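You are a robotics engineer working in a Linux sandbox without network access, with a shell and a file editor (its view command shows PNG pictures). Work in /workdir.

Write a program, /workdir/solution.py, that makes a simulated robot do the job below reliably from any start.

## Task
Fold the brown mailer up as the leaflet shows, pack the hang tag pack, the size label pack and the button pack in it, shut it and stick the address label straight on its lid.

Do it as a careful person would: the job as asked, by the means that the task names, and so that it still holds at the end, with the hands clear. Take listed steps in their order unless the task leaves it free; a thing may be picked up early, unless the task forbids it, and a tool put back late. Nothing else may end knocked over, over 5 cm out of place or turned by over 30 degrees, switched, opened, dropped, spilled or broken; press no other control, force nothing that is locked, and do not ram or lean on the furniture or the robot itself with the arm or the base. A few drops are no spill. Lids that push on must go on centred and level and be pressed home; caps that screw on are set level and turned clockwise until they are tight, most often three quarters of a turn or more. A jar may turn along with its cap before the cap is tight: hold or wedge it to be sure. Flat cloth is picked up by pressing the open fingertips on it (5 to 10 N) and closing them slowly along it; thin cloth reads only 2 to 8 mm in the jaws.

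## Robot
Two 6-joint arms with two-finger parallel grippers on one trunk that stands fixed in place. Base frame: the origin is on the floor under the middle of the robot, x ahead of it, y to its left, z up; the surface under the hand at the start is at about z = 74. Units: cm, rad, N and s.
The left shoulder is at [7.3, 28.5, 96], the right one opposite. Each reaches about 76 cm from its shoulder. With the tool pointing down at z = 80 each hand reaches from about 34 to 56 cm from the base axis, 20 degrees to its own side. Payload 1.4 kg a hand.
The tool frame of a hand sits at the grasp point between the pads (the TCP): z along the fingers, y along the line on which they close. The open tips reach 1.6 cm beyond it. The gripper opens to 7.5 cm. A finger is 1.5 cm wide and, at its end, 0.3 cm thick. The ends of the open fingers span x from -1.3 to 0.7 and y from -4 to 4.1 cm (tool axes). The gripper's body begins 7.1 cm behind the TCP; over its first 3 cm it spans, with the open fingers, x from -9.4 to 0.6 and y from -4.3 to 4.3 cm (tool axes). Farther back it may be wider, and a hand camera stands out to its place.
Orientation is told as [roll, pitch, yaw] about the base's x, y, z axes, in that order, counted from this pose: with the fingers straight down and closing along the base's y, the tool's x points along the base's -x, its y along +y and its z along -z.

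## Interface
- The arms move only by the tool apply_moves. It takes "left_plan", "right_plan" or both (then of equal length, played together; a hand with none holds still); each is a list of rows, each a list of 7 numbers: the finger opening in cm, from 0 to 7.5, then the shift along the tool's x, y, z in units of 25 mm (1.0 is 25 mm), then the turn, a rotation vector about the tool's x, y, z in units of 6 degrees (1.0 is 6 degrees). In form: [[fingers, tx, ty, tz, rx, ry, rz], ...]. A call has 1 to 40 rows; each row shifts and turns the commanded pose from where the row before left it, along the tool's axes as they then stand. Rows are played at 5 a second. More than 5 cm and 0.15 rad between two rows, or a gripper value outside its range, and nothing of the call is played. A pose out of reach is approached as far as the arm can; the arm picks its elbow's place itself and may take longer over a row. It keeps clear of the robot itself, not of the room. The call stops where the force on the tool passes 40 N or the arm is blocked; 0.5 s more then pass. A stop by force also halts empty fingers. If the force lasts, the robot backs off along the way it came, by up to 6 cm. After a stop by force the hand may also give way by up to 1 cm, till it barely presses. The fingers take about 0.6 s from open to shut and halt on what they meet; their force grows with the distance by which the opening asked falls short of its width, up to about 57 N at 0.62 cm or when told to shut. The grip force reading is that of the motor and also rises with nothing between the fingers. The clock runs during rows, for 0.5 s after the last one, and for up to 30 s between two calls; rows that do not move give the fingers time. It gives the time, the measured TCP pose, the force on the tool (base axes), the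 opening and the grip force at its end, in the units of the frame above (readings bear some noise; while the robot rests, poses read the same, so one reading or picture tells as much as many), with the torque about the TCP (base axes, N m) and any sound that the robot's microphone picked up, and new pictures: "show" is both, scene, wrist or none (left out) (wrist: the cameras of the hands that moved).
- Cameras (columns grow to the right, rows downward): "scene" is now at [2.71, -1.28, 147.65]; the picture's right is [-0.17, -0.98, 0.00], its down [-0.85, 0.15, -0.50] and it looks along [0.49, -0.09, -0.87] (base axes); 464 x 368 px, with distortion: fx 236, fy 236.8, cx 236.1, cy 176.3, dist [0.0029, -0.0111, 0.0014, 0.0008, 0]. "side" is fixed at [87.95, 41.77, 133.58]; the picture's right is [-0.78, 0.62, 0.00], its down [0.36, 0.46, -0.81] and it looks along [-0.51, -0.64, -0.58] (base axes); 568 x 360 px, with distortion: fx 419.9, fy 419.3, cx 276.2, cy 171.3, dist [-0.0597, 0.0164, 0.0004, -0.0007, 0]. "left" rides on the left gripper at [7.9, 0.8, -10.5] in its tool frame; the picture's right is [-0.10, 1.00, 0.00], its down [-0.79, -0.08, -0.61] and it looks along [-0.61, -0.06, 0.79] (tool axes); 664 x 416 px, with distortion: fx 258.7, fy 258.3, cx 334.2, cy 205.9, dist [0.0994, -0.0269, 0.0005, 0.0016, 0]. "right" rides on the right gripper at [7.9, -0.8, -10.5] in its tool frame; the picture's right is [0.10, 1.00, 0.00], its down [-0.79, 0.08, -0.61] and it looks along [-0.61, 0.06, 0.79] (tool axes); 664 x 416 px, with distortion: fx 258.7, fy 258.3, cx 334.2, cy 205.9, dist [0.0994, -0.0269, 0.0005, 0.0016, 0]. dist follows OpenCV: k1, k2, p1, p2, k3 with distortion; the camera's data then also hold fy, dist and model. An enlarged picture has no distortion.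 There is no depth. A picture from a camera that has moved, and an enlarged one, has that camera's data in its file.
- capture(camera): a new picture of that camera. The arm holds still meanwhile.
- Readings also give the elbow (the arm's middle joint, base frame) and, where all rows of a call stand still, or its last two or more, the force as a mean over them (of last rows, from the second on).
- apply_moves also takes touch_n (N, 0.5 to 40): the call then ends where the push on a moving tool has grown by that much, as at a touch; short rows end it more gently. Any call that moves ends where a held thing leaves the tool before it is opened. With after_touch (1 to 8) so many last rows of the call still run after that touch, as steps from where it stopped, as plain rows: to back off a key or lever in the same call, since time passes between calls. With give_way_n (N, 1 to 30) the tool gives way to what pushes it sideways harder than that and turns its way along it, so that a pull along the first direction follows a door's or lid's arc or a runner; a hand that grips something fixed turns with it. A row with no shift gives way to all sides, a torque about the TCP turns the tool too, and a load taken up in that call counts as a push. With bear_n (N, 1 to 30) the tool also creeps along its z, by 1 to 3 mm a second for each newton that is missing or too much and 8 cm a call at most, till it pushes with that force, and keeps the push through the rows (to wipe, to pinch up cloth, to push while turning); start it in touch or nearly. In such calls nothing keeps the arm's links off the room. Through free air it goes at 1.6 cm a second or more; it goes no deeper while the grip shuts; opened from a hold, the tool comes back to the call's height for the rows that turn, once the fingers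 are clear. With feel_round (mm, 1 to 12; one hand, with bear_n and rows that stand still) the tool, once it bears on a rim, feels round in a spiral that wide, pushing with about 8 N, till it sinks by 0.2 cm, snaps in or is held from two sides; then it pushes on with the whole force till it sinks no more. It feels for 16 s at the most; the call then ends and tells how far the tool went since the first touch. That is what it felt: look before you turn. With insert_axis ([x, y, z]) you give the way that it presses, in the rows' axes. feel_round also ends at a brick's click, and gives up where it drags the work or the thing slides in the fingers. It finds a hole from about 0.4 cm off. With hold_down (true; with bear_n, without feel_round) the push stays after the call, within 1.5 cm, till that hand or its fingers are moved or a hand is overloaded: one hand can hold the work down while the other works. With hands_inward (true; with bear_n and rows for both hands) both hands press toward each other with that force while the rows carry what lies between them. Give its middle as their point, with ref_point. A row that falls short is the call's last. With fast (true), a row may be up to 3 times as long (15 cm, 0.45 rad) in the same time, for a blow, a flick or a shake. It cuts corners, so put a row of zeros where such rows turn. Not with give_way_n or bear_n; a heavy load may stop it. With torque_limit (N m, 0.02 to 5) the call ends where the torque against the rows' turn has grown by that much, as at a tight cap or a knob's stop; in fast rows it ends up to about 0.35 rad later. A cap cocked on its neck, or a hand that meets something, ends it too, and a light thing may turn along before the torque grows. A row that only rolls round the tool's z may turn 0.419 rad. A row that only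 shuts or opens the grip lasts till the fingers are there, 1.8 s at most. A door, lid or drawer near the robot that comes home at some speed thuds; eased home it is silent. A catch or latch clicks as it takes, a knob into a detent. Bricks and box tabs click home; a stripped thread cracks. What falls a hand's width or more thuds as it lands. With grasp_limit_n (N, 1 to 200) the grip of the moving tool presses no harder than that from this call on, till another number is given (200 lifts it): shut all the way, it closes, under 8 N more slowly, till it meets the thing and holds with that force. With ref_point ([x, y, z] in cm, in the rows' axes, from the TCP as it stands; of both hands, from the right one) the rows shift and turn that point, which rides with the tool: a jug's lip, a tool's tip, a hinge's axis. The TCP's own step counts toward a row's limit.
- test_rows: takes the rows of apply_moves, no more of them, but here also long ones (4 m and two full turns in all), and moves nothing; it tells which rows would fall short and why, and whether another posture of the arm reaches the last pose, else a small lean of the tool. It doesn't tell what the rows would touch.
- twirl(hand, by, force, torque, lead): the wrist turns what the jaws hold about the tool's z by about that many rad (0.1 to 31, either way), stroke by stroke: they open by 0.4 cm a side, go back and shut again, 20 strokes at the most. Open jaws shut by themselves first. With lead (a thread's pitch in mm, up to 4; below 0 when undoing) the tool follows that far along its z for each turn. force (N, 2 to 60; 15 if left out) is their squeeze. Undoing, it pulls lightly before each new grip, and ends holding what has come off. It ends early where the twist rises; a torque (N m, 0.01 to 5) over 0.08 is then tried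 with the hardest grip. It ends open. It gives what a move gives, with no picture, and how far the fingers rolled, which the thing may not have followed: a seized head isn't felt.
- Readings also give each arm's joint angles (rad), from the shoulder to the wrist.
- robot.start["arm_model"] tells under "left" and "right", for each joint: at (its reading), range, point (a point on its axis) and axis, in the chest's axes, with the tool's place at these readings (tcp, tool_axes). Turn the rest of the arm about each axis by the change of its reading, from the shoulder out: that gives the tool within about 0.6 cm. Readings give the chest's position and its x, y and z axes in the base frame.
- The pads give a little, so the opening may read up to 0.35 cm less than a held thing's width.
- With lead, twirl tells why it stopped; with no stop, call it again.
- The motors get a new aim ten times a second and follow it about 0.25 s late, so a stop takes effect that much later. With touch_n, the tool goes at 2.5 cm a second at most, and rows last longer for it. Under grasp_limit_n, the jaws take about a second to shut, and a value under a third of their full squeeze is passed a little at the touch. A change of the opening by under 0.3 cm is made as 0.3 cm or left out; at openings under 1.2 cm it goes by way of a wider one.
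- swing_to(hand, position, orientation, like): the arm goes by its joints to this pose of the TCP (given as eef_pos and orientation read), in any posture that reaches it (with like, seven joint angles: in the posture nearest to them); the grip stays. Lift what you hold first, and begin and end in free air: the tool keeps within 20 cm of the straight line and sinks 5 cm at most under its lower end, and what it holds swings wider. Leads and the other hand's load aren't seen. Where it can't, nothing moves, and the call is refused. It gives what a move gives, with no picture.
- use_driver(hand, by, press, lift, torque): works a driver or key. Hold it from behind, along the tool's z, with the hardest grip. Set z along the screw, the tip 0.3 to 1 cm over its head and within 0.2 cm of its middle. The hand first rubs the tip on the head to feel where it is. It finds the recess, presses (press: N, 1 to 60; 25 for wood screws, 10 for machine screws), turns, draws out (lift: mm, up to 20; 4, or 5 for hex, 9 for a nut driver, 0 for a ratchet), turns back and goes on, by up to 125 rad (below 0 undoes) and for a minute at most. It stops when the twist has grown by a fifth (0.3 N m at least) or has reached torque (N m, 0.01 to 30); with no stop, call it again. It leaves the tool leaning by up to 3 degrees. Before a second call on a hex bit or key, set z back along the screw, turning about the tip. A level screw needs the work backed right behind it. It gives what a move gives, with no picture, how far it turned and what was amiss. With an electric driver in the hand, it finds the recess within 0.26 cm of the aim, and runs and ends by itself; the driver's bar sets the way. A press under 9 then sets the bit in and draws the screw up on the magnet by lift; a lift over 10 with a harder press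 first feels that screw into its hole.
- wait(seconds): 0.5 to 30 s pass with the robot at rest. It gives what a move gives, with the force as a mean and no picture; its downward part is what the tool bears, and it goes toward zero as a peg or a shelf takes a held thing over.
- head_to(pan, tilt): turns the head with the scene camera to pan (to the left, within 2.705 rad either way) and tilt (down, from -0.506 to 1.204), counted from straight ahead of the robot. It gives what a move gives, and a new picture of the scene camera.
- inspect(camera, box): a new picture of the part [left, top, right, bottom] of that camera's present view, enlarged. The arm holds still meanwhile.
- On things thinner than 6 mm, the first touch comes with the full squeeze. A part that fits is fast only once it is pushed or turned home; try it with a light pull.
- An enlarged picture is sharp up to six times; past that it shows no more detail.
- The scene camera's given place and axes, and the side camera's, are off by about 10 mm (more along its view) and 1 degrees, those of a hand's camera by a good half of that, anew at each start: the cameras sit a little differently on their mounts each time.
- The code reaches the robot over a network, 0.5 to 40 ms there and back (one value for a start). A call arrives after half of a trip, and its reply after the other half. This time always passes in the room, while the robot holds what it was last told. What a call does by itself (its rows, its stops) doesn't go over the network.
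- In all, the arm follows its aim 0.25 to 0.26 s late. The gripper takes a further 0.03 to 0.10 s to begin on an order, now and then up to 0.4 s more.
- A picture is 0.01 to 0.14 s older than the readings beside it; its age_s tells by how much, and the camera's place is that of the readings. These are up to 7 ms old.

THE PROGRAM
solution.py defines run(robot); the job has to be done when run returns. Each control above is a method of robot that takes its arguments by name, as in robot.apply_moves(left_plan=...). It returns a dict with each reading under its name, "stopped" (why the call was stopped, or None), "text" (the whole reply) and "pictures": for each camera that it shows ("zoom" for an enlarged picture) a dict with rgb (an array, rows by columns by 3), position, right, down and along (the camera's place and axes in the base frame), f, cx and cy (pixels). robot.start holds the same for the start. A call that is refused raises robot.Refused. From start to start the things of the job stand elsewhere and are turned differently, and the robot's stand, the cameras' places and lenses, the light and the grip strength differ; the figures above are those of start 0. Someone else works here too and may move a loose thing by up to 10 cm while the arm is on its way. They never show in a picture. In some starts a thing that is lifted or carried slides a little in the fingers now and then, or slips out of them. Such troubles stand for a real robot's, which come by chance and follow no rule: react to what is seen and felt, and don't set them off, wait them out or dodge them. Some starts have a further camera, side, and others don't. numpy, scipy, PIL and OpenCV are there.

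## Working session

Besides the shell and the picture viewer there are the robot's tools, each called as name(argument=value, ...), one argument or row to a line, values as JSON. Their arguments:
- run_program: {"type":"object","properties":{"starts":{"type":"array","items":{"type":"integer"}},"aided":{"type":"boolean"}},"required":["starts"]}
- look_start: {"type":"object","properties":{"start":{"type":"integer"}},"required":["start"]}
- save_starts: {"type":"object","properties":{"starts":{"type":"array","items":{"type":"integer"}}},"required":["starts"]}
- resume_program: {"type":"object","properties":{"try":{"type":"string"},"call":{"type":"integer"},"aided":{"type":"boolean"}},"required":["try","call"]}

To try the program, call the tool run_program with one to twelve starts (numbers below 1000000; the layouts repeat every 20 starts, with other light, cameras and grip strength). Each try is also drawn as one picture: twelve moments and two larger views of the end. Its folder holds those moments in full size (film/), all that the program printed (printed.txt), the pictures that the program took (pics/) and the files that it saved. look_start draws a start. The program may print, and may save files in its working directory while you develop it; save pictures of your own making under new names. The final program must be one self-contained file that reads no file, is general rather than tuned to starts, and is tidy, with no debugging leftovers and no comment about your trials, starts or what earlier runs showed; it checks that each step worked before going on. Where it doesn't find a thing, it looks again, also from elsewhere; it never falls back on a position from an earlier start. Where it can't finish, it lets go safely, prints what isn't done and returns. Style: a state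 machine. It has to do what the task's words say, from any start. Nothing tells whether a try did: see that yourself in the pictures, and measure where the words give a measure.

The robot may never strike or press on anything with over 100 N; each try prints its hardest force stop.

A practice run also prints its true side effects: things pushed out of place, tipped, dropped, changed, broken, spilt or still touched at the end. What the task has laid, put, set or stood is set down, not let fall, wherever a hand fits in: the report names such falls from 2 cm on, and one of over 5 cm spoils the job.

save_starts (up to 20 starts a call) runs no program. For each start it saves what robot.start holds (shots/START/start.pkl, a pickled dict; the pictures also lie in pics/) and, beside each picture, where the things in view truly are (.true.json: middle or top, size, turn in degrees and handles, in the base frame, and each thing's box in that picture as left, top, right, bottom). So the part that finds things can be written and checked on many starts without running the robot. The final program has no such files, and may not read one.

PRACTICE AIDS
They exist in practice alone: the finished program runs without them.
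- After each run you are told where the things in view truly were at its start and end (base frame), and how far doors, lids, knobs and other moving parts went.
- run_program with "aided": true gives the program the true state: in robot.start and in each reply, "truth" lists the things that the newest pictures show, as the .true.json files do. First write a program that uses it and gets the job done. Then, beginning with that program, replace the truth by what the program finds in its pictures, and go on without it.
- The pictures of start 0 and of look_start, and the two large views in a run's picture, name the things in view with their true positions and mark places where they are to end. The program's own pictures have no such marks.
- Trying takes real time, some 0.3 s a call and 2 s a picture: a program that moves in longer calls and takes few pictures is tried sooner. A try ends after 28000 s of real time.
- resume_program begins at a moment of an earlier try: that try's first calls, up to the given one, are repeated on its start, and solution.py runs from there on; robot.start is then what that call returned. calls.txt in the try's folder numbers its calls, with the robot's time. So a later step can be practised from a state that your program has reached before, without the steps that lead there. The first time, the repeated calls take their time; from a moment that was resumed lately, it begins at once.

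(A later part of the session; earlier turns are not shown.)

```bash
cd /workdir && cat p3_bench.py
```

```text
# ---------------------------------------------------------------- the bench

PARKED = {h: Stop(vec(25, 31 * s, TABLE + 26), down(180)) for h, s in SIDE.items()}
LOOKOUT = {h: Stop(vec(29, 20 * s - 4, TABLE + 24), yawed(-58 * s) @ ahead(28) @ down(180), 7.5) for h, s in SIDE.items()}
PACK_LOOKS = [Stop(vec(x, y, TABLE + 24), ahead(lean) @ down(180), 7.5) for x, y, lean in ((27, -28, 0), (36, -24, 25), (30, -6, 15))]
LABEL_LOOKS = [Stop(vec(x, y, TABLE + 22), ahead(20) @ down(180), 7.5) for x, y in ((38, 24), (30, 14))]
IN_SIDE_WALL = {"front ear": 89.5, "back ear": 89.5, "outer": 89.5, "top": 82, "inner": 98}
# Looks at the flat blank that calibrate the left hand: tip x, y, z from the blank, lean ahead, lean inward, camera side.
CALIBRATION_LOOKS = [
    (-4, -2, 14, 15, 45, 240), (0, 4, 16, -20, 45, 240), (-6, -3, 10, 0, -5, 220), (0, 4, 10, 35, -15, 220),
    (0, 9, 12, 5, 45, 150), (-4, 6, 13, 40, 20, 130), (-7, 6, 13, 15, -10, 90), (10, 7, 11, 35, 15, 70),
    (3, 9, 15, 35, 10, 60), (-1, 9, 13, 0, 30, 50)]


def blank_gap(pose, points):
    """The least distance from the flat blank at (x, y, yaw) to these points."""
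    local = (points - vec(*pose[:2], 0)) @ yawed(pose[2])
    return sample(OUTLINE, (local[:, :2] + GRID_ORIGIN) * GRID).min() if len(points) else np.inf


class Bench:
    """What is known of the things on the table, how they are found, and how the hands get about among them."""

    def __init__(self, robot):
        self.robot = robot
        self.hands = Hands(robot)
        self.white, self.mount, self.head_errors = {}, {}, np.zeros(6)
        self.centre, self.yaw = None, 0.0                # the mailer's frame
        self.folds = {name: 0.0 for name in PANELS}
        self.last_seen = None                            # both, as the last look found them
        self.packs = {}                                  # those on the table, by name: (centre, yaw)
        self.label = None                                # on the feeder: (centre, direction from the free end to the far one)
        self.held = {}                                   # by hand: a thing's name, and the stop at which it was taken
        self.holding = {}                                # the stop of a hand that stays on the box while the other one works
        self.table_front, self.wall, self.leaflet = 0.0, -100.0, np.zeros((0, 3))

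    # ---- frames

    def world(self, point):
        return self.centre + np.asarray(point, float) @ yawed(self.yaw).T

    def local(self, point):
        return (point - self.centre) @ yawed(self.yaw)

    def at(self, point, R, g=None, part=TIP, push=FREE):
        """The stop that puts a part of the tool at a point, all in the mailer's frame."""
        B = yawed(self.yaw)
        return Stop(self.world(point) - B @ R @ part, B @ R, g, B @ push, part)

    def where(self, h, part=TIP):
        p, R = self.hands.pose(h)
        return self.local(p + R @ part)

    def frame(self, panel, folds):
        """A panel's turn and shift from the flat blank, with some creases at other angles than now."""
        return panel_frames({**self.folds, **folds})[panel]

    def work_place(self):
        """Where the hands reach every fold (x, y, yaw), as near as feeder, leaflet and the table's edges allow."""
        if self.folds["back"] > 30:
            return vec(40.5, max(-4.5, self.wall + 37.5), 0)
        fixed = np.vstack([self.feeder_points(), self.leaflet])
        places = [vec(x, y, 0) for x in np.arange(max(31, self.table_front + 7), 42, 0.5) for y in np.arange(max(-9, self.wall + 37), 0, 0.5)]
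        return min(places, key=lambda p: np.hypot(p[0] - 36, p[1] + 4) + 10 * max(0, 1.2 - blank_gap(p, fixed)))

    def off_place(self):
        """By how many times its tolerance the mailer is off the work place."""
        off = vec(*self.centre[:2], wrap(self.yaw)) - self.work_place()
        return np.abs(off / (1.0, 1.0, 2.5)).max()

    # ---- getting about

    def feeder_points(self):
        if self.label is None:
            return np.zeros((0, 3))
        centre, yaw = self.label
        feeder = block(centre + yawed(yaw) @ vec(FEEDER_BEHIND, 0, -FEEDER[2] / 2), yaw, FEEDER, 1.5)
        return np.vstack([feeder, block(centre, yaw, LABEL, 1.5)])

    def pack_points(self, but=None):
        return np.vstack([np.zeros((0, 3))] + [block(*place, PACKS[name].size, 1.2) for name, place in self.packs.items() if name != but])

    def obstacles(self, but=None):
        frames = panel_frames(self.folds)
        mailer = [self.world(points @ frames[name][0].T + frames[name][1]) for name, points in PANEL_POINTS.items() if name != but]
        return cKDTree(np.vstack(mailer + [self.feeder_points(), self.pack_points(but)]))

    def clearance(self, h, postures, g, obstacles, tips=True, load=0.0):
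        """The least room that a hand has in these postures; load is the radius of what it holds."""
        hands, least = self.hands, np.inf
        others, their_radii = hands.arm[OTHER[h]].spheres(hands.want[OTHER[h]], hands.opening[OTHER[h]])
        for q in postures:
            centres, radii = hands.arm[h].spheres(q, g, tips)
            if load:
                centres, radii = np.vstack([centres, hands.arm[h].true_pose(q)[0]]), np.r_[radii, load]
            x, y, z = centres.T
            gaps = [z - TABLE + 0.5, y - self.wall - 1, np.maximum(x - PLATFORM_FRONT, z - PLATFORM_TOP), obstacles.query(centres)[0] - 0.3,
                    (np.linalg.norm(centres[:, None] - others, axis=2) - their_radii).min(1) - 1]
            least = min(least, (np.min(gaps, 0) - radii).min())
        return least

    def room_at(self, h, stops, obstacles, tips=False):
        """The least room that a hand has at these stops, or far below zero where it doesn't reach one."""
        hands, least = self.hands, np.inf
        for stop in stops:
            if (least := min(least, hands.leeway(h, stop, 0.1))) < -3:
                return least
        return min(least, self.clearance(h, [hands.solve(h, stop.p, stop.R, hands.want[h]) for stop in stops], stops[0].g, obstacles, tips))

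    def eased(self, h, stop):
        """The stop with the tool leaning as much farther ahead as the arm needs to reach it."""
        point = stop.p + stop.R @ stop.part
        leaning = (stop._replace(p=point - R @ stop.part, R=R) for R in (ahead(lean) @ stop.R for lean in range(0, 40, 5)))
        return next((option for option in leaning if self.hands.reaches(h, option, 0.02)), stop)

    def travel(self, h, stop, load=0.0):
        """Takes a hand through free air to a stop, by the simplest way that has room."""
        hands, arm, obstacles = self.hands, self.hands.arm[h], self.obstacles()
        g = hands.opening[h] if stop.g is None else stop.g
        start, end = hands.want[h], hands.solve(h, stop.p, stop.R, hands.want[h])
        if np.abs(end - start).max() < 0.01 and g == hands.opening[h]:
            return

        def shifted(q, *shift):
            p, R = arm.true_pose(q)
            return arm.solve(p + shift, R, q)[0]

        def routes():
            yield [end]
            aside = hands.solve(h, *PARKED[h][:2], start)
            for up, back, out in ((5, 0, 0), (10, 3, 0), (6, 6, 0), (6, 2, 8), (16, 5, 0), (10, 8, 10)):
                first, last = (shifted(q, -back, out * SIDE[h], up) for q in (start, end))
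                yield from ([first, end], [last, end], [first, last, end], [first, aside, last, end])

        def room(route):
            if any(q[2] < arm.STRAIGHTEST for q in route[:-1]):
                return -np.inf
            legs = [np.linspace(a, b, int(np.abs(b - a).max() / 0.1) + 3)[1:] for a, b in zip([start] + route, route)]
            return self.clearance(h, np.vstack(legs), max(g, hands.width(h)), obstacles, load=load)

        enough, best = min(2.0, room([start]) - 0.2, self.clearance(h, [end], max(g, hands.width(h)), obstacles, load=load) - 0.2), None
        for route in routes():
            found = room(route)
            if best is None or found > best[0] + 0.1:
                best = found, route
            if found >= enough:
                break
        hands.swing(h, best[1], g)
        if np.linalg.norm(hands.pose(h)[0] - stop.p) > 2.5:
            hands.resync(h)
            raise Trouble(f"the {h} hand was held back on its way")

    def move(self, h, stops, **how):
        return self.hands.move(**{h: stops}, **how)

    def steer(self, h, stops):
        """Goes from stop to stop, and pushes the harder the more the hand has lagged so far."""
        more = np.zeros(3)
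        for stop in stops:
            self.move(h, stop._replace(push=stop.push + more))
            p, R = self.hands.pose(h)
            more = np.clip(more + 1.3 * (stop.p - p + (stop.R - R) @ stop.part), -6, 6)

    def park(self):
        for h in SIDE:
            self.travel(h, PARKED[h])

    # ---- looking

    def head_view(self, picture):
        view = View(picture, self.white.get("scene"))
        self.white["scene"] = view.white
        view.p, view.R = head_pose(view, self.head_errors)
        return view

    def overview(self):
        self.hands.last = self.robot.head_to(pan=0.0, tilt=1.05)
        return self.head_view(self.hands.last["pictures"]["scene"])

    def close_up(self, overview, points, border=4):
        pixels = overview.pixels(np.asarray(points))
        low, high = pixels.min(0) - border, pixels.max(0) + border
        half = max((high - low) / overview.size).clip(1 / 6, 1) * overview.size / 2
        middle = np.clip((low + high) / 2, half, overview.size - half)
        box = [int(x) for x in np.r_[middle - half, middle + half]]
        return self.head_view(self.robot.inspect(camera="scene", box=box)["pictures"]["zoom"])

    def hand_view(self, h):
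        self.hands.last = self.hands.rest(h, rows=1, show="wrist")
        view, (p, R) = View(self.hands.last["pictures"][h], self.white[h]), self.hands.pose(h)
        place, axes = mounted(self.mount[h], self.hands.arm[h].errors)
        view.p, view.R = p + R @ place, R @ axes
        return view

    def find_blank(self, with_head=False):
        overview = self.overview()
        self.centre, self.yaw, share = search_blank(overview)
        if share < 0.5:
            raise Trouble("the flat mailer is not in view")
        view = self.close_up(overview, self.world([(u, v, 0) for *_, outline in PANELS.values() for u, v in outline]))
        self.centre, self.yaw, errors, share = fit_blank(view, self.centre, self.yaw, with_head)
        self.head_errors += errors
        return share

    def calibrate_hand(self, h):
        """Fits an arm's errors to what its camera sees of the flat blank; gives the share of the rim that fits."""
        hands, shots = self.hands, []
        middle = np.clip(self.centre, (35, -6, TABLE), (41, 1, TABLE))
        stops = [Stop(middle + vec(x, y * SIDE[h], z) - tool(h, *lean) @ TIP, tool(h, *lean), 7.5) for x, y, z, *lean in CALIBRATION_LOOKS]
        for stop in stops + [LOOKOUT[h]]:
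            self.travel(h, stop)
            shots.append((hands.rest(h, show="wrist")["pictures"][h], hands.joints(h)))
        self.white[h] = np.median([View(picture).white for picture, _ in shots], 0)
        shots = [(View(picture, self.white[h]), q) for picture, q in shots]
        p, R = hands.reading(h)
        self.mount[h] = R.T @ (shots[-1][0].p - p), R.T @ shots[-1][0].R
        hands.arm[h].errors, share = fit_arm(hands.arm[h], shots, self.mount[h], hands.width(h), self.centre, self.yaw)
        self.travel(h, PARKED[h])
        return share

    def find_bounds(self):
        """The table's front edge, the wall at its right edge and the foot of the leaflet."""
        self.table_front, self.wall, self.leaflet = table_bounds(self.overview())

    def spot(self, search, fit, h=None):
        """The first of a search's finds that an exact fit bears out, in the view of a hand or in close-ups from the head."""
        view = self.hand_view(h) if h else self.overview()
        for rough in search(view):
            if found := fit(view if h else self.close_up(view, block(*rough, (14, 14, 2))), *rough):
                return found

    def find_packs(self, names):
        """Looks for these packs with the head, and for those that it misses with the right hand's camera."""
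        self.park()
        self.packs = {name: place for name, place in self.packs.items() if name not in names}
        for stop in [None] + PACK_LOOKS:
            for name in [name for name in names if name not in self.packs]:
                if stop:
                    self.travel("right", stop)
                if found := self.spot(lambda view: search_pack(view, name), lambda view, *rough: fit_pack(view, name, *rough), stop and "right"):
                    self.packs[name] = found

    def find_label(self):
        """Looks for the label on its feeder with the head, and if need be with the left hand's camera."""
        self.park()
        for stop in [None] + LABEL_LOOKS:
            if stop:
                self.travel("left", stop)
            if found := self.spot(search_label, fit_label, stop and "left"):
                self.label = found
                return
        raise Trouble("the label is not in view")

    def locked(self, h):
        return self.folds[h + " outer"] > 80 and self.folds[h + " top"] + self.folds[h + " inner"] > 160

    def loose_creases(self):
        """All creases but those that a finished side wall holds."""
        fixed = [name for h in SIDE if self.locked(h) for name in ("front", "back", *(f"{h} {part}" for part in IN_SIDE_WALL))]
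        return [name for name in NAMES if name not in fixed]

    def look(self, *changed):
        """Measures the mailer's place and creases with the head and the free hands; the changed creases may stand at any angle.

        Gives the head's view.
        """
        free = [h for h in SIDE if h not in self.holding]
        for h in free:
            self.travel(h, LOOKOUT[h]._replace(g=None if h in self.held else 7.5))
        guesses = [np.r_[self.centre[:2], self.yaw, [self.folds[name] for name in NAMES]]]
        if self.last_seen is not None and abs(self.last_seen - guesses[0]).max() > 5:
            guesses.append(self.last_seen)
        overview = self.overview()
        extent = np.vstack([Shape(x).corners for x in guesses + [shift_mailer(CardView(overview), guesses[0])]])
        views = [self.close_up(overview, extent, 10)] + [self.hand_view(h) for h in free]
        uncovered = 0.8 if self.holding else 1.0
        x, share = track_mailer(views, guesses, changed)
        if share < 0.8 * uncovered:
            x, share = max((x, share), track_mailer(views, guesses, [*changed, *self.loose_creases()]), key=lambda fit: fit[1])
        if share < 0.55 * uncovered:
            raise Trouble("the mailer is not clearly seen")
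        self.last_seen, self.centre, self.yaw, self.folds = x, vec(*x[:2], TABLE), x[2], dict(zip(NAMES, x[3:]))
        for h in filter(self.locked, SIDE):
            self.folds.update({f"{h} {part}": angle for part, angle in IN_SIDE_WALL.items()}, front=89)
        return views[0]
```

```bash
cd /workdir && cat p4_fold.py
```

```text
# ---------------------------------------------------------------- folding

def moment(stiffness, angle, rest=-np.inf):
    """What a crease holds against being bent to an angle (N cm): it is a spring until it yields."""
    return stiffness * np.clip(angle - rest, 0, 0.4 * angle + 9.6)


def sprung_back(angle):
    """Where a crease comes to rest after it was bent to an angle."""
    return 0.6 * (angle - 16)


def landing(stop):
    """The stops that bring a hand down slowly, since a bump counts as a high force."""
    hovering = [stop._replace(p=stop.p + up * UP, push=FREE) for up in (1.2, 0.8, 0.5, 0.25, 0)]
    return hovering + [stop._replace(push=share * stop.push) for share in (0.15, 0.35, 1)]


class Folder(Bench):
    """The hands' work on the mailer. Each step leaves in self.folds what it expects the creases to be."""

    # ---- holding and letting go

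    def press_on(self, h, spot, R, force):
        self.travel(h, self.at((*spot, 5), R, 0, CORNER))
        self.move(h, landing(self.at((*spot, CARD), R, 0, CORNER, -force * UP)))

    def lift_off(self, h, up=8):
        p, R = self.hands.goal(h)
        self.move(h, [Stop(p, R), Stop(p + up * UP, R)])

    def pinch_wall(self, h, force=10):
        """Takes a finished side wall between the fingers and presses it on the table."""
        def astride(z, g, n=0):
            return self.at((1 - 0.7 * (z - 3), 8.5 * SIDE[h], z), ahead(35) @ down(180), g, TIP, -n * UP)

        self.travel(h, astride(10, 3.5))
        self.move(h, astride(3, 3.5))
        self.hands.rest(h, 0)
        self.holding[h] = astride(3, 0, force)
        self.move(h, self.holding[h])

    def off_hold(self):
        """The shift (x, y) and the turn that take a held box to where both hands have room at it."""
        return self.work_place() - (1, 0, 3) - vec(*self.centre[:2], self.yaw)

    def shift_hold(self, h):
        """Slides the box that a hand holds back to its place."""
        stop, (*shift, turn) = self.holding[h], np.clip(self.off_hold(), (-3, -3, -12), (3, 3, 12))
        self.holding[h] = stop._replace(p=self.centre + (*shift, 0) + yawed(turn) @ (stop.p - self.centre), R=yawed(turn) @ stop.R)
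        self.move(h, [stop._replace(push=-2 * UP)] + [self.holding[h]._replace(push=-2 * UP)] * 2 + [self.holding[h]], step=1, turn=3)
        self.centre, self.yaw = self.centre + (*shift, 0), self.yaw + turn

    def let_go(self, h, back=9):
        hands = self.hands
        p, R = hands.pose(h)
        self.holding.pop(h, None)
        self.move(h, Stop(p, R))
        hands.rest(h, min(7.5, max(3.0, hands.width(h) + 1)), options=dict(grasp_limit_n=200))
        while back > 1 and not hands.reaches(h, Stop(p - back * R[:, 2], R)):
            back -= 1
        self.move(h, Stop(p - back * R[:, 2], R))

    def press_ridge(self, h):
        """Holds the box down with the fingertips astride the outer corner of a side wall."""
        s, R = SIDE[h], tool(h, 8, 55, 180)
        upper = vec(0, np.sign(R[2, 1]) * 0.65, 1.6)
        stops = [self.at((-1, s * (8.25 + out), WALL_TOP + up), R, 1.3, upper, n * vec(0, -0.12 * s, -1))
                 for up, out, n in ((4, 4, 0), (0.5, 2, 0), (0.4, -0.2, 0), (0, -0.2, 3), (0, 0, 16))]
        self.travel(h, stops[0])
        self.move(h, stops[1:])

    # ---- flaps that lie on the table

    def stroke(self, h, flap, choices, out, length, angle, most_lean):
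        """One fingertip stands on the card behind a crease. The other closes on the flap's edge and takes it up as the hand leans back.

        choices are pairs of a point on the crease and a tool attitude, the squarest first, which a flat flap needs.
        Gives the angle at which the flap is to come to rest.
        """
        hands, out, obstacles = self.hands, vec(*out, 0), self.obstacles(but=flap)
        axis, press = np.cross(out, UP), -13 * UP
        reach, height = length * vec(*cos_sin(angle))

        def heel(g):
            return vec(0.6, -np.sign(R[:, 1] @ out) * g / 2, 1.6)

        def stand(lean, g, push=FREE, up=0.0, asked=None):
            return self.at(foot + up * UP, rot(axis * np.radians(lean)) @ R, asked or g, heel(g), push)

        def footing():
            return vec(*self.where(h, heel(hands.width(h)))[:2], CARD)

        def by_leaning(base, asked):
            stops = []
            for lean in np.r_[1, np.linspace(0, most_lean, most_lean // 8 + 2)[1:]]:
                c, s = cos_sin(lean)
                stops.append(stand(lean, base * c + np.sqrt(max(1, length ** 2 - (base * s + height) ** 2)), press - 2 * out, asked=asked))
            return stops, lean, angle + lean

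        def by_closing(base):
            top = min(most_lean, 45, np.degrees(np.arcsin(min(1, (length - 1.5) / max(base, 0.1)))))
            peak, stops = min(168, 90 + top + np.degrees(np.arcsin(min(1, base * cos_sin(top)[0] / length)))), []
            for a in np.linspace(angle, peak, int(abs(peak - angle) / 8) + 2):
                lean = np.interp(a, [angle, 130, 150, 170], [0, top, top, top - 15 * (base > length - 0.3)])
                c, s = cos_sin(a - lean)
                span = base * cos_sin(lean)[0] + length * c if c > 0 else base * cos_sin(a)[1] / s
                stops.append(stand(lean, np.clip(span + 0.25, 1.25, 7.5), press - 3 * out * (a > 90)))
            return stops, lean, peak

        leans, behind = range(most_lean, 24, -5), min(7.1 - reach, length + 0.3)
        plans = list(product(choices, leans[:-1])) if angle < 5 else [(choice, lean) for lean in leans for choice in choices]
        for needed, (choice, most_lean) in product((0.2, -1), plans):
            crease, R = vec(*choice[0], CARD), choice[1]
            foot = crease - behind * out
            stops, lean, _ = by_leaning(behind, 7.5) if angle < 31 else by_closing(behind)
            if self.room_at(h, [stand(lean, 7.5, press), stand(-4, 7.5, press - 3 * out)] + stops[::-2], obstacles) > needed:
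                break
        else:
            raise Trouble(f"there is no room to raise the {flap} flap")
        tilt, footed, squeeze = (-4.5, -18 * UP - 4 * out, 9) if angle < 5 else (-3, press - 3 * out, 7)
        self.travel(h, self.eased(h, stand(-4, 7.5, up=height + 3)))
        self.move(h, landing(stand(tilt - 1, 7.5, footed)) + [stand(tilt, 7.5, footed)] * 2)
        foot = footing()
        behind = (crease - foot) @ out
        asked = behind + reach - 1.8
        if angle < 31:
            self.move(h, [stand(tilt + a, 7.1, footed, asked=asked) for a in np.linspace(0, 1.5, 6)], options=dict(grasp_limit_n=squeeze))
            foot = footing()
            if angle > 12 and hands.width(h) < asked + 0.6:
                angle = max(31, np.degrees(np.arccos(np.clip((hands.width(h) - behind) / length, 0, 1))))
        stops, lean, peak = by_leaning(hands.width(h) - reach, asked) if angle < 31 else by_closing(behind)
        self.move(h, stops + stops[-1:] * 2, turn=8.2, options=dict(grasp_limit_n=7 if angle < 31 else 16))
        foot = footing()
        self.move(h, [stand(lean, g, press) for g in np.linspace(hands.width(h), 7.5, 4)[[1, 2, 3, 3]]], options=dict(grasp_limit_n=200))
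        foot = footing()
        self.move(h, [stand(lean, 7.5), stand(lean, 7.5, up=1.5), self.eased(h, stand(lean / 2, 7.5, up=length + 2.5))], turn=8.2)
        return max(angle, sprung_back(peak))

    def crease_inner_wall(self, h):
        s, top = SIDE[h], self.folds[h + " top"]
        choices = [((-1, 15.45 * s), ahead(forward) @ down(180)) for forward in (8, 2, 15)]
        self.folds[h + " inner"] = self.stroke(h, h + " inner", choices, (0, s), 6.3, top + self.folds[h + " inner"], 55) - top

    def fold_back_ear(self, side):
        name, s = side + " back ear", SIDE[side]
        choices = [((8.3, 8.5 * s), ahead(forward) @ down(180)) for forward in (5, 8, 11, 15, 22)]
        self.folds[name] = self.stroke("right", name, choices, (0, s), 5.15, self.folds[name], 50 if self.folds[name] < 31 else 40)

    def raise_front(self):
        choices = [((-5.67, v), leftward(skew) @ down(270)) for skew in (4, 12, 25) for v in (-3.5, 3.5)]
        self.folds["front"] = self.stroke("right", "front", choices, (-1, 0), 6.18, self.folds["front"], 50)

    # ---- flaps that stand

    def set_front(self):
        """Pushes the front wall over with the back of a shut finger until its ears give, so that it stays upright."""
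        def pushing(angle, load, off=(0, 0, 0)):
            Q, t = self.frame("front", {"front": angle})
            outward, normal = -Q[:, 0], Q[:, 2]
            R = ahead(np.interp(angle, [75, 115], [20, 38])) @ leftward(10) @ down(270)
            s = np.sign(R[:, 1] @ (normal - outward))
            flank = R @ vec(0, -s * 0.19, 0.98)
            flank = unit(flank * (1, 0, 1))
            tip = Q @ vec(-11.85, -4, 0) + t + 1.2 * (flank if flank @ normal < 0 else -outward)
            return self.at(tip + off, R, 0, vec(0, s * 0.22, 1.6), load * moment(0.374, angle) / (5 if angle > 70 else 6.18) * normal)

        start = self.folds["front"]
        self.press_on("left", (3, 6), tool("left", 20, 30, 130), 15)
        self.travel("right", pushing(start, 0, (-2, 0, 4)))
        self.move("right", [pushing(start, 0, (back, 0, 0)) for back in (-1.5, -0.7, 0)]
                  + [pushing(a, 1) for a in (72, 80, 90, 100, 110, 118, 124, 128, 131, 133) if a > start])
        for loads in ((1.2, 1.4, 1.7, 2), (2.3, 2.6, 2.9, 3.2, 3.2, 3.2)):
            self.move("right", [pushing(133 + 3.5 * load, load) for load in loads])
        self.move("right", [pushing(*x) for x in ((138, 2), (133, 1), (120, 0.7), (100, 0.4), (80, 0), (70, 0), (70, 0, (0, 0, 5)))])
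        self.folds.update({"front": 84, "left front ear": -8, "right front ear": -8})
        self.lift_off("left")

    def fold_front_ear(self, h):
        """Pinches the ear from above and turns it right round."""
        hands, s, name = self.hands, SIDE[h], h + " front ear"

        def pinching(angle, g=None, up=0.0):
            Q, t = self.frame(name, {name: angle})
            z, x = Q[:, 0], -s * Q[:, 1]
            return self.at(Q @ vec(-9.07 - up, 12.2 * s, CARD / 2) + t, np.c_[x, np.cross(z, x), z], g, CORNER)

        self.press_on(OTHER[h], (1, -13 * s), tool(OTHER[h], 10, 25, 180), 15)
        start = first = self.folds[name]
        while first < start + 45 and not hands.reaches(h, pinching(first), 0.04):
            first += 2
        R = pinching(first).R
        above, astride = (Stop(stop.p + (stop.R - R) @ CORNER, R, 4) for stop in (pinching(start, up=6), pinching(start)))
        self.travel(h, above)
        self.move(h, [astride, pinching(first, 3), pinching(first + 3, 0)])
        hands.rest(h, 0)
        self.move(h, [pinching(a) for a in [*np.arange(first + 10, 166, 12), 166, 166, *np.linspace(166, 88, 7)]])
        hands.rest(h, 2.5, rows=1)
        self.move(h, pinching(88, 2.5, 7))
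        self.folds[name] = 86
        self.lift_off(OTHER[h])

    def crease_outer_wall(self, h):
        """Pinches the raised inner wall and takes the outer wall up by it."""
        hands, s = self.hands, SIDE[h]
        start, top, rest = self.folds[h + " outer"], self.folds[h + " top"], self.folds[h + " inner"]
        steep = max(top + rest, 55 - start)

        def pinching(outer, inner, g=None, up=0.0, load=0):
            folds = {h + " outer": outer, h + " inner": inner - top}
            (Q, t), R = self.frame(h + " inner", folds), leftward(-s * (90 - outer - inner)) @ ahead(15) @ down(180)
            push = load * moment(0.255, outer, start) / 6.5 * self.frame(h + " outer", folds)[0][:, 2]
            return self.at(Q @ vec(0, 19.4 * s, CARD / 2) + t - up * R[:, 2], R, g, CORNER, push)

        self.press_on(OTHER[h], (0, -3 * s), tool(OTHER[h], 10, 32, 180), 15)
        stop, R = pinching(start, top + rest), pinching(start, steep).R
        astride = Stop(stop.p + (stop.R - R) @ CORNER, R, 4)
        self.travel(h, Stop(astride.p - 5 * R[:, 2], R, 4))
        self.move(h, [astride, pinching(start, steep, 3), pinching(start, steep, 0)])
        hands.rest(h, 0)
        self.move(h, [pinching(a, np.interp(a, [40, 90], [steep, 25]), load=1) for a in [*np.arange(start + 10, 90, 10), 90, 90]])
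        self.move(h, [pinching(*x) for x in ((75, 28), (60, 32), (46, 36))])
        hands.rest(h, 3, rows=1)
        self.move(h, pinching(46, 36, 3, 7))
        self.folds[h + " outer"] = 42
        self.lift_off(OTHER[h])

    def hold_back_up(self):
        """Cranks the back wall up by its ears, hand over hand; the left hand then keeps it up and the box down.

        While both hands have an ear they take the mailer farther out, where the side walls can be pressed.
        """
        hands = self.hands

        def take_ear(h):
            name = h + " back ear"
            riding = self.frame(name, {name: 90})[0].T @ ahead(3) @ down(180)

            def pinching(angle, g=None, back=0.0, press=0.0, ear=self.folds[name]):
                Q, t = self.frame(name, {"back": angle, name: ear})
                return self.at(Q @ (vec(9.3, 10.3 * SIDE[h], CARD / 2) - back * riding[:, 2]) + t, Q @ riding, g, TIP, -press * UP)

            self.travel(h, pinching(self.folds["back"], 4, 7))
            self.move(h, pinching(self.folds["back"], 4))
            hands.rest(h, 0, rows=1)
            return pinching

        right = None
        if self.folds["back"] < 36:
            right = take_ear("right")
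            self.move("right", [right(a, press=1.5) for a in np.linspace(self.folds["back"], 46, 7)])
            self.folds["back"] = 46
        left = take_ear("left")
        if right:
            self.centre, self.yaw = vec(*self.work_place()[:2] - (1, 0), TABLE), 0.0
            hands.move(step=1, turn=3, left=[left(46, press=1)] * 2, right=[right(46, press=1)] * 2)
            self.move("right", right(46, 0))
            hands.rest("right", 3, rows=1)
            self.move("right", right(46, 3, 8))
            self.travel("right", PARKED["right"])
        held = left(86, press=8, ear=87)
        tip, edge = yawed(self.yaw) @ leftward(2.5) @ yawed(-self.yaw), self.world((0, 8.83, 0.1))
        self.holding["left"] = held._replace(p=edge + tip @ (held.p - edge), R=tip @ held.R)
        self.move("left", [left(a, press=2) for a in np.linspace(self.folds["back"], 86, 7)] + [held, self.holding["left"]])
        self.folds["back"] = 86

    def roll_wall(self, h):
        """One fingertip rolls the inner wall over the ears while the other backs the outer wall; then the palm presses the tabs home."""
        hands, s, forward, radius = self.hands, SIDE[h], ahead(46) @ down(180), 4.3
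        outer0, top0, inner0 = (self.folds[f"{h} {name}"] for name in ("outer", "top", "inner"))

        def rolling(outer, top, inner, off=0.0, load=1):
            outer, top, inner = max(outer, outer0), max(top, top0), max(top + inner, top0 + inner0) - max(top, top0)
            folds = {h + " outer": outer, h + " top": top, h + " inner": inner}
            (Q, t), (P, c) = self.frame(h + " inner", folds), self.frame(h + " outer", folds)
            lead = Q @ vec(2.7, s * (15.81 + radius), 0) + t
            across = lead - (P @ vec(2.7, s * 11.4, -0.1) + c)
            lean = np.clip(np.degrees(np.arctan2(across[2], -s * across[1])), 2, np.interp(outer, [45, 85], [38, 54]))
            g = np.clip(across @ P[:, 2] / cos_sin(lean + outer - 90)[0], np.clip(np.linalg.norm(across), 1.3, 5), 7.5)
            closing = np.clip((top + inner - 125) / 30, 0, 1)
            push = (1 - closing) * moment(0.24, inner, inner0 - 3) / radius * Q[:, 2] + (outer > 85) * vec(0.3, -1.5 * s, -2 * closing)
            return self.at(lead - off * Q[:, 2], leftward(-s * lean) @ forward, g, vec(0.3, -s * g / 2, 1.6), load * push)

        def astride(z, g, force=0, u=2.7):
            return self.at((u, s * 8.45, z), forward, g, TIP, -force * UP)._replace(part=PALM)

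        clear = rolling(0, 0, 0, off=2, load=0)
        self.travel(h, clear._replace(p=clear.p + yawed(self.yaw) @ vec(-3, 2 * s, 6)))
        self.move(h, [clear._replace(p=clear.p + yawed(self.yaw) @ vec(-2, 1.5 * s, 1)), clear, rolling(0, 0, 0, load=0)])
        self.move(h, [rolling(*x) for x in ((55, 3, 36), (70, 6, 44), (85, 8, 60), (88, 10, 74), (89, 12, 88))])
        self.move(h, [rolling(*x) for x in ((89, 12, 104), (89, 12, 118), (89, 18, 126), (90, 32, 125), (90, 48, 124))])
        self.move(h, [astride(2.2, 1.3, 6), astride(1.9, 1.3, 12), astride(1.9, 1.3, 12)])
        home = self.seat_tabs(h)
        self.folds.update(zip((h + " outer", h + " top", h + " inner"), (90, 85, 95) if home else (52, 36, 75)))
        self.move(h, [Stop(*hands.pose(h), 1.3, -3 * UP, PALM), astride(2.7, 1.3)], options=dict(grasp_limit_n=200))
        self.move(h, [astride(2.7, 3 if home else 7)] * 3 + [astride(11, None, u=-4.3)])

    def seat_tabs(self, h):
        """With the palm on the wall's top, the hand rolls until its inner fingertip holds the tabs over their slots.

        It then presses and rolls back little by little, which takes the friction off until they click in.
        """
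        hands = self.hands

        def press(force, roll):
            p, R = hands.pose(h)
            rolled = yawed(self.yaw) @ leftward(SIDE[h] * roll) @ ahead(46) @ down(180)
            self.move(h, [Stop(p + (R - rolled) @ PALM, rolled, 1.3, -force * UP, PALM)] * 3)
            return np.linalg.norm(hands.last[h + "_contact_force"])

        hands.clicks = 0
        for light, most, firm in ((8, 7.5, 31), (3, 10.5, 33)):
            for roll in (0, most / 2, most):
                press(light, roll)
            force, felt = 20, press(20, most)
            for roll in [most, *np.arange(most, -1, -1.5), 3, 6, 3, 0]:
                if hands.clicks >= 2:
                    return True
                force += min(0.7 * (firm - felt), 6, 38 - force)
                felt = press(force, roll)
        return hands.clicks >= 2

    # ---- the lid

    def crease_wings(self):
        """Both hands pinch the lid's wings and turn them in, one after the other."""
        c, s = cos_sin(48)

        def pinching(h, angle, g=None, back=0.0, turn=0.0):
            z, x = vec(-c, -SIDE[h] * s, 0), vec(-s, SIDE[h] * c, 0)
            Q, t = self.frame(h + " wing", {h + " wing": angle})
            R = Q @ leftward(SIDE[h] * turn) @ np.c_[x, np.cross(z, x), z]
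            return self.at(Q @ (vec(19.37, SIDE[h] * 11.56, CARD / 2) - back * z) + t, R, g)

        def both(angles, *how):
            self.hands.move(**{h: [pinching(h, a, *how) for a in angles[h]] for h in SIDE})

        start, rest = {h: self.folds[h + " wing"] for h in SIDE}, sprung_back(120)
        for h in SIDE:
            self.travel(h, pinching(h, start[h], 4, 5, 12))
        both({h: [start[h]] for h in SIDE}, 4)
        both({h: [start[h]] * 4 for h in SIDE}, 0)
        both({"left": np.linspace(start["left"], 90, 11).clip(None, 30), "right": np.linspace(start["right"], 132, 11).clip(None, 120)})
        both({"left": [30] * 6, "right": np.linspace(120, 50, 6)})
        both({"left": np.linspace(36, 132, 9).clip(None, 120), "right": [50] * 9})
        both({"left": np.linspace(120, rest, 5), "right": np.linspace(50, rest, 5)})
        both({h: [rest] * 2 for h in SIDE}, 2.5)
        both({h: [rest] for h in SIDE}, 2.5, 6)
        self.folds.update({h + " wing": rest for h in SIDE})

    def flatten_wings(self):
        """With one finger behind the lid, each hand wipes its wing round and pinches it flat, so that it stays square."""
        Q, t = self.frame("lid", {"back": 88})

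        def wiping(h, angle, slack, load=1.0, out=0.0, up=0.0, radius=4.2):
            rest = self.folds[h + " wing"]
            c, s = cos_sin(rest if angle is None else angle)
            depth = radius * s - CARD / 2 * c + CARD / 2
            g = np.clip(depth + slack, 0, 7.5)
            point = Q @ vec(18.97 + up, SIDE[h] * (7.66 + radius * c + CARD / 2 * s + out), depth - max(g, 0.6) / 2) + t
            push = load * moment(0.22, angle or 0, rest) / radius * s
            return self.at(point, tool(h, 5 + 2 * up, 55, 90), g, vec(-0.55, 0, 1.6), vec(0, -SIDE[h] * push, 0))

        def both(steps, **how):
            self.hands.move(**{h: [wiping(h, *step) for step in steps] for h in SIDE}, **how)

        for h in SIDE:
            self.travel(h, wiping(h, None, 2.5, 0, 5, 4))
        both([(None, 2.5, 0, 2.5), (None, 2.5, 0)])
        both([step for step in ((75, 2.3), (90, 2), (105, 1.8), (118, 1.5), (130, 1.1), (140, 0.7)) if step[0] > self.folds["left wing"]])
        both([(150, 0.3, 0.7), (160, 0, 0.3), (170, -2, 0)], options=dict(grasp_limit_n=15))
        both([(172, -2, 0)] * 6)
        both([(164, 0.3, 0), (152, 0.6, 0.3), (138, 0.9, 0.3), (125, 1.2, 0, 0, 0, 5), (115, 1.2, 0, 1, 0, 6.6)], options=dict(grasp_limit_n=200))
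        both([(90, 1.2, 0, 3, 0, 6.2), (90, 1.2, 0, 6, 3, 6.2)])
        self.folds.update({h + " wing": 90 for h in SIDE})

    def crease_tuck(self):
        """Pinches the tuck flap from above and bends it forward."""
        hands, lid0, tuck0 = self.hands, self.folds["lid"], self.folds["tuck"]

        def pinching(lid, tuck, lean, g=0.0, off=-CARD / 2, up=0.0):
            Q, t = self.frame("tuck", {"lid": lid, "tuck": max(tuck, tuck0)})
            R = ahead(lean) @ down(270)
            return self.at(Q @ vec(26.85 + up, 0, -off) + t, R, g, vec(0, np.sign(R[0, 1]) * g / 2, 1.6))

        top = 85
        while top > 60 and not hands.reaches("right", pinching(-15, top, top - 15), 0.06):
            top -= 3
        self.press_ridge("left")
        self.travel("right", pinching(lid0, 0, 35, 4, 2, 4))
        self.move("right", [pinching(lid0, *x) for x in ((0, 30, 4, 1.8), (8, 28, 2.5, 0.6), (16, 26, 1.2, 0.2), (25, 25))])
        hands.rest("right", 0)
        bends = (-5, 36), (-9, 47), (-13, 58), (-15, top), (-15, top), (-9, 55), (-3, 45), (0, 36)
        self.move("right", [pinching(lid, tuck, lid + tuck) for lid, tuck in bends])
        self.move("right", [pinching(0, 36, 36, 4, 1.85, up) for up in (0, 0, 3)])
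        self.folds["tuck"] = 33
        self.lift_off("left")

    def shut_lid(self):
        """The front fingertip curls the tuck flap in and draws the lid down; the rear one lands on the lid and presses it home."""
        g, radius, v = 5.4, 3.7, 1.5
        lid0, tuck0 = self.folds["lid"], self.folds["tuck"]
        rear = vec(0, np.sign(down(270)[0, 1]) * g / 2, 1.6)

        def touches(lid, tuck, clear=0.0, off=0.0, up=0.0):
            """Where the front fingertip is on the flap, and how far from its crease the rear one is on the lid."""
            folds = {"back": 90, "lid": lid, "tuck": tuck}
            (Q, t), (L, e) = self.frame("tuck", folds), self.frame("lid", folds)
            front = Q @ vec(22.95 + radius + up, v, -off) + t
            along, _, depth = L.T @ (front - e)
            along -= np.sqrt(max(0, g * g - (depth + clear) ** 2))
            return front, L @ vec(along, v, -clear) + e, along - 11.97, Q, L

        def curling(lid, tuck, clear=0.0, lean=None, load=1, off=0.0, up=0.0):
            front, back, lever, Q, L = touches(lid, tuck, clear, off, up)
            (c, s), on_tuck = cos_sin(tuck), moment(0.33, tuck, tuck0) / radius
            lacking = moment(0.65, lid, lid0) - on_tuck * (radius + 11 * c)
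            push = on_tuck * Q[:, 2] + (lacking / max(11 * s, 5) * Q[:, 0] if clear else lacking / lever * L[:, 2])
            lean = np.degrees(np.arctan2(*(back - front)[[2, 0]])) if lean is None else lean
            return self.at(front, ahead(lean) @ down(270), g, rear * (1, -1, 1), load * push)

        def pressing(lid, load=1.0, lean=-4, off=0.0):
            lever, (L, e) = touches(69, 111)[2], self.frame("lid", {"back": 90, "lid": lid})
            return self.at(L @ vec(11.97 + lever, v, -off) + e, ahead(lean) @ down(270), g, rear, load * moment(0.65, lid) / lever * L[:, 2])

        self.press_ridge("left")
        if self.tucked():
            self.travel("right", pressing(lid0, 0, off=4))
        else:
            self.travel("right", curling(lid0, tuck0, 1, 30, 0, 2, 2.5))
            self.move("right", [curling(lid0, tuck0, 1, 28, 0, 1.5), curling(lid0, tuck0, 1, 24, 0, 0.2)])
            self.move("right", [curling(max(lid, lid0), max(tuck, tuck0 + more), 1, lean) for lid, tuck, more, lean in ((14, 45, 8, 20), (28, 55, 14, 16))])
            self.steer("right", [curling(36, 65, 1, 14)] + [curling(*x) for x in (
                (39, 78, 1.2), (41, 90, 1), (42, 100, 0.7), (43, 108, 0.3), (44, 113), (46, 115), (49, 116), (53, 116), (58, 116), (63, 115), (68, 112))])
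            self.move("right", [pressing(71, 1, 20), pressing(73, 1, 8)])
        self.move("right", [pressing(*x) for x in ((75,), (82, 1.5), (82, 1.5), (89, 1.8), (89, 1.8), (92, 2.7), (92, 2.7), (92, 2.7)) if x[0] > min(lid0, 88)])
        self.move("right", [pressing(90, 0), pressing(88, 0, off=3), pressing(88, 0, off=8)])
        self.folds.update({"lid": 91, "tuck": 88})
        self.lift_off("left")

    def tucked(self):
        """Whether the end of the tuck flap is behind the front wall."""
        Q, t = self.frame("tuck", {})
        u, _, z = Q @ vec(28.45, 0, 0) + t
        return u > -6.5 and z < 5.5

    def raise_lid(self):
        """Bends a lid that has sprung half open back up, with the back of a shut finger against its flap's edge."""
        def lifting(lid, load=1.0, off=(0, 0, 0)):
            (Q, t), R = self.frame("tuck", {"back": 90, "lid": lid}), ahead(np.interp(lid, [-20, 40], [25, 42])) @ down(270)
            return self.at(Q @ vec(28.45, 0, CARD) + t + off, R, 0, vec(0, np.sign(R[0, 1]) * 0.65, -0.6), vec(1.5 * load, 0, 0))

        start = self.folds["lid"]
        self.press_ridge("left")
        self.travel("right", lifting(start, 0, (-4, 0, 3)))
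        self.move("right", [lifting(start, 0, (-1.5, 0, -0.5))] + [lifting(lid) for lid in [*np.arange(start, -24, -9), -24, -24]])
        self.move("right", [lifting(lid, 0) for lid in (-12, 0, 12, 20)] + [lifting(20, 0, (-3, 0, 4))])
        self.folds["lid"] = 2
        self.lift_off("left")
```

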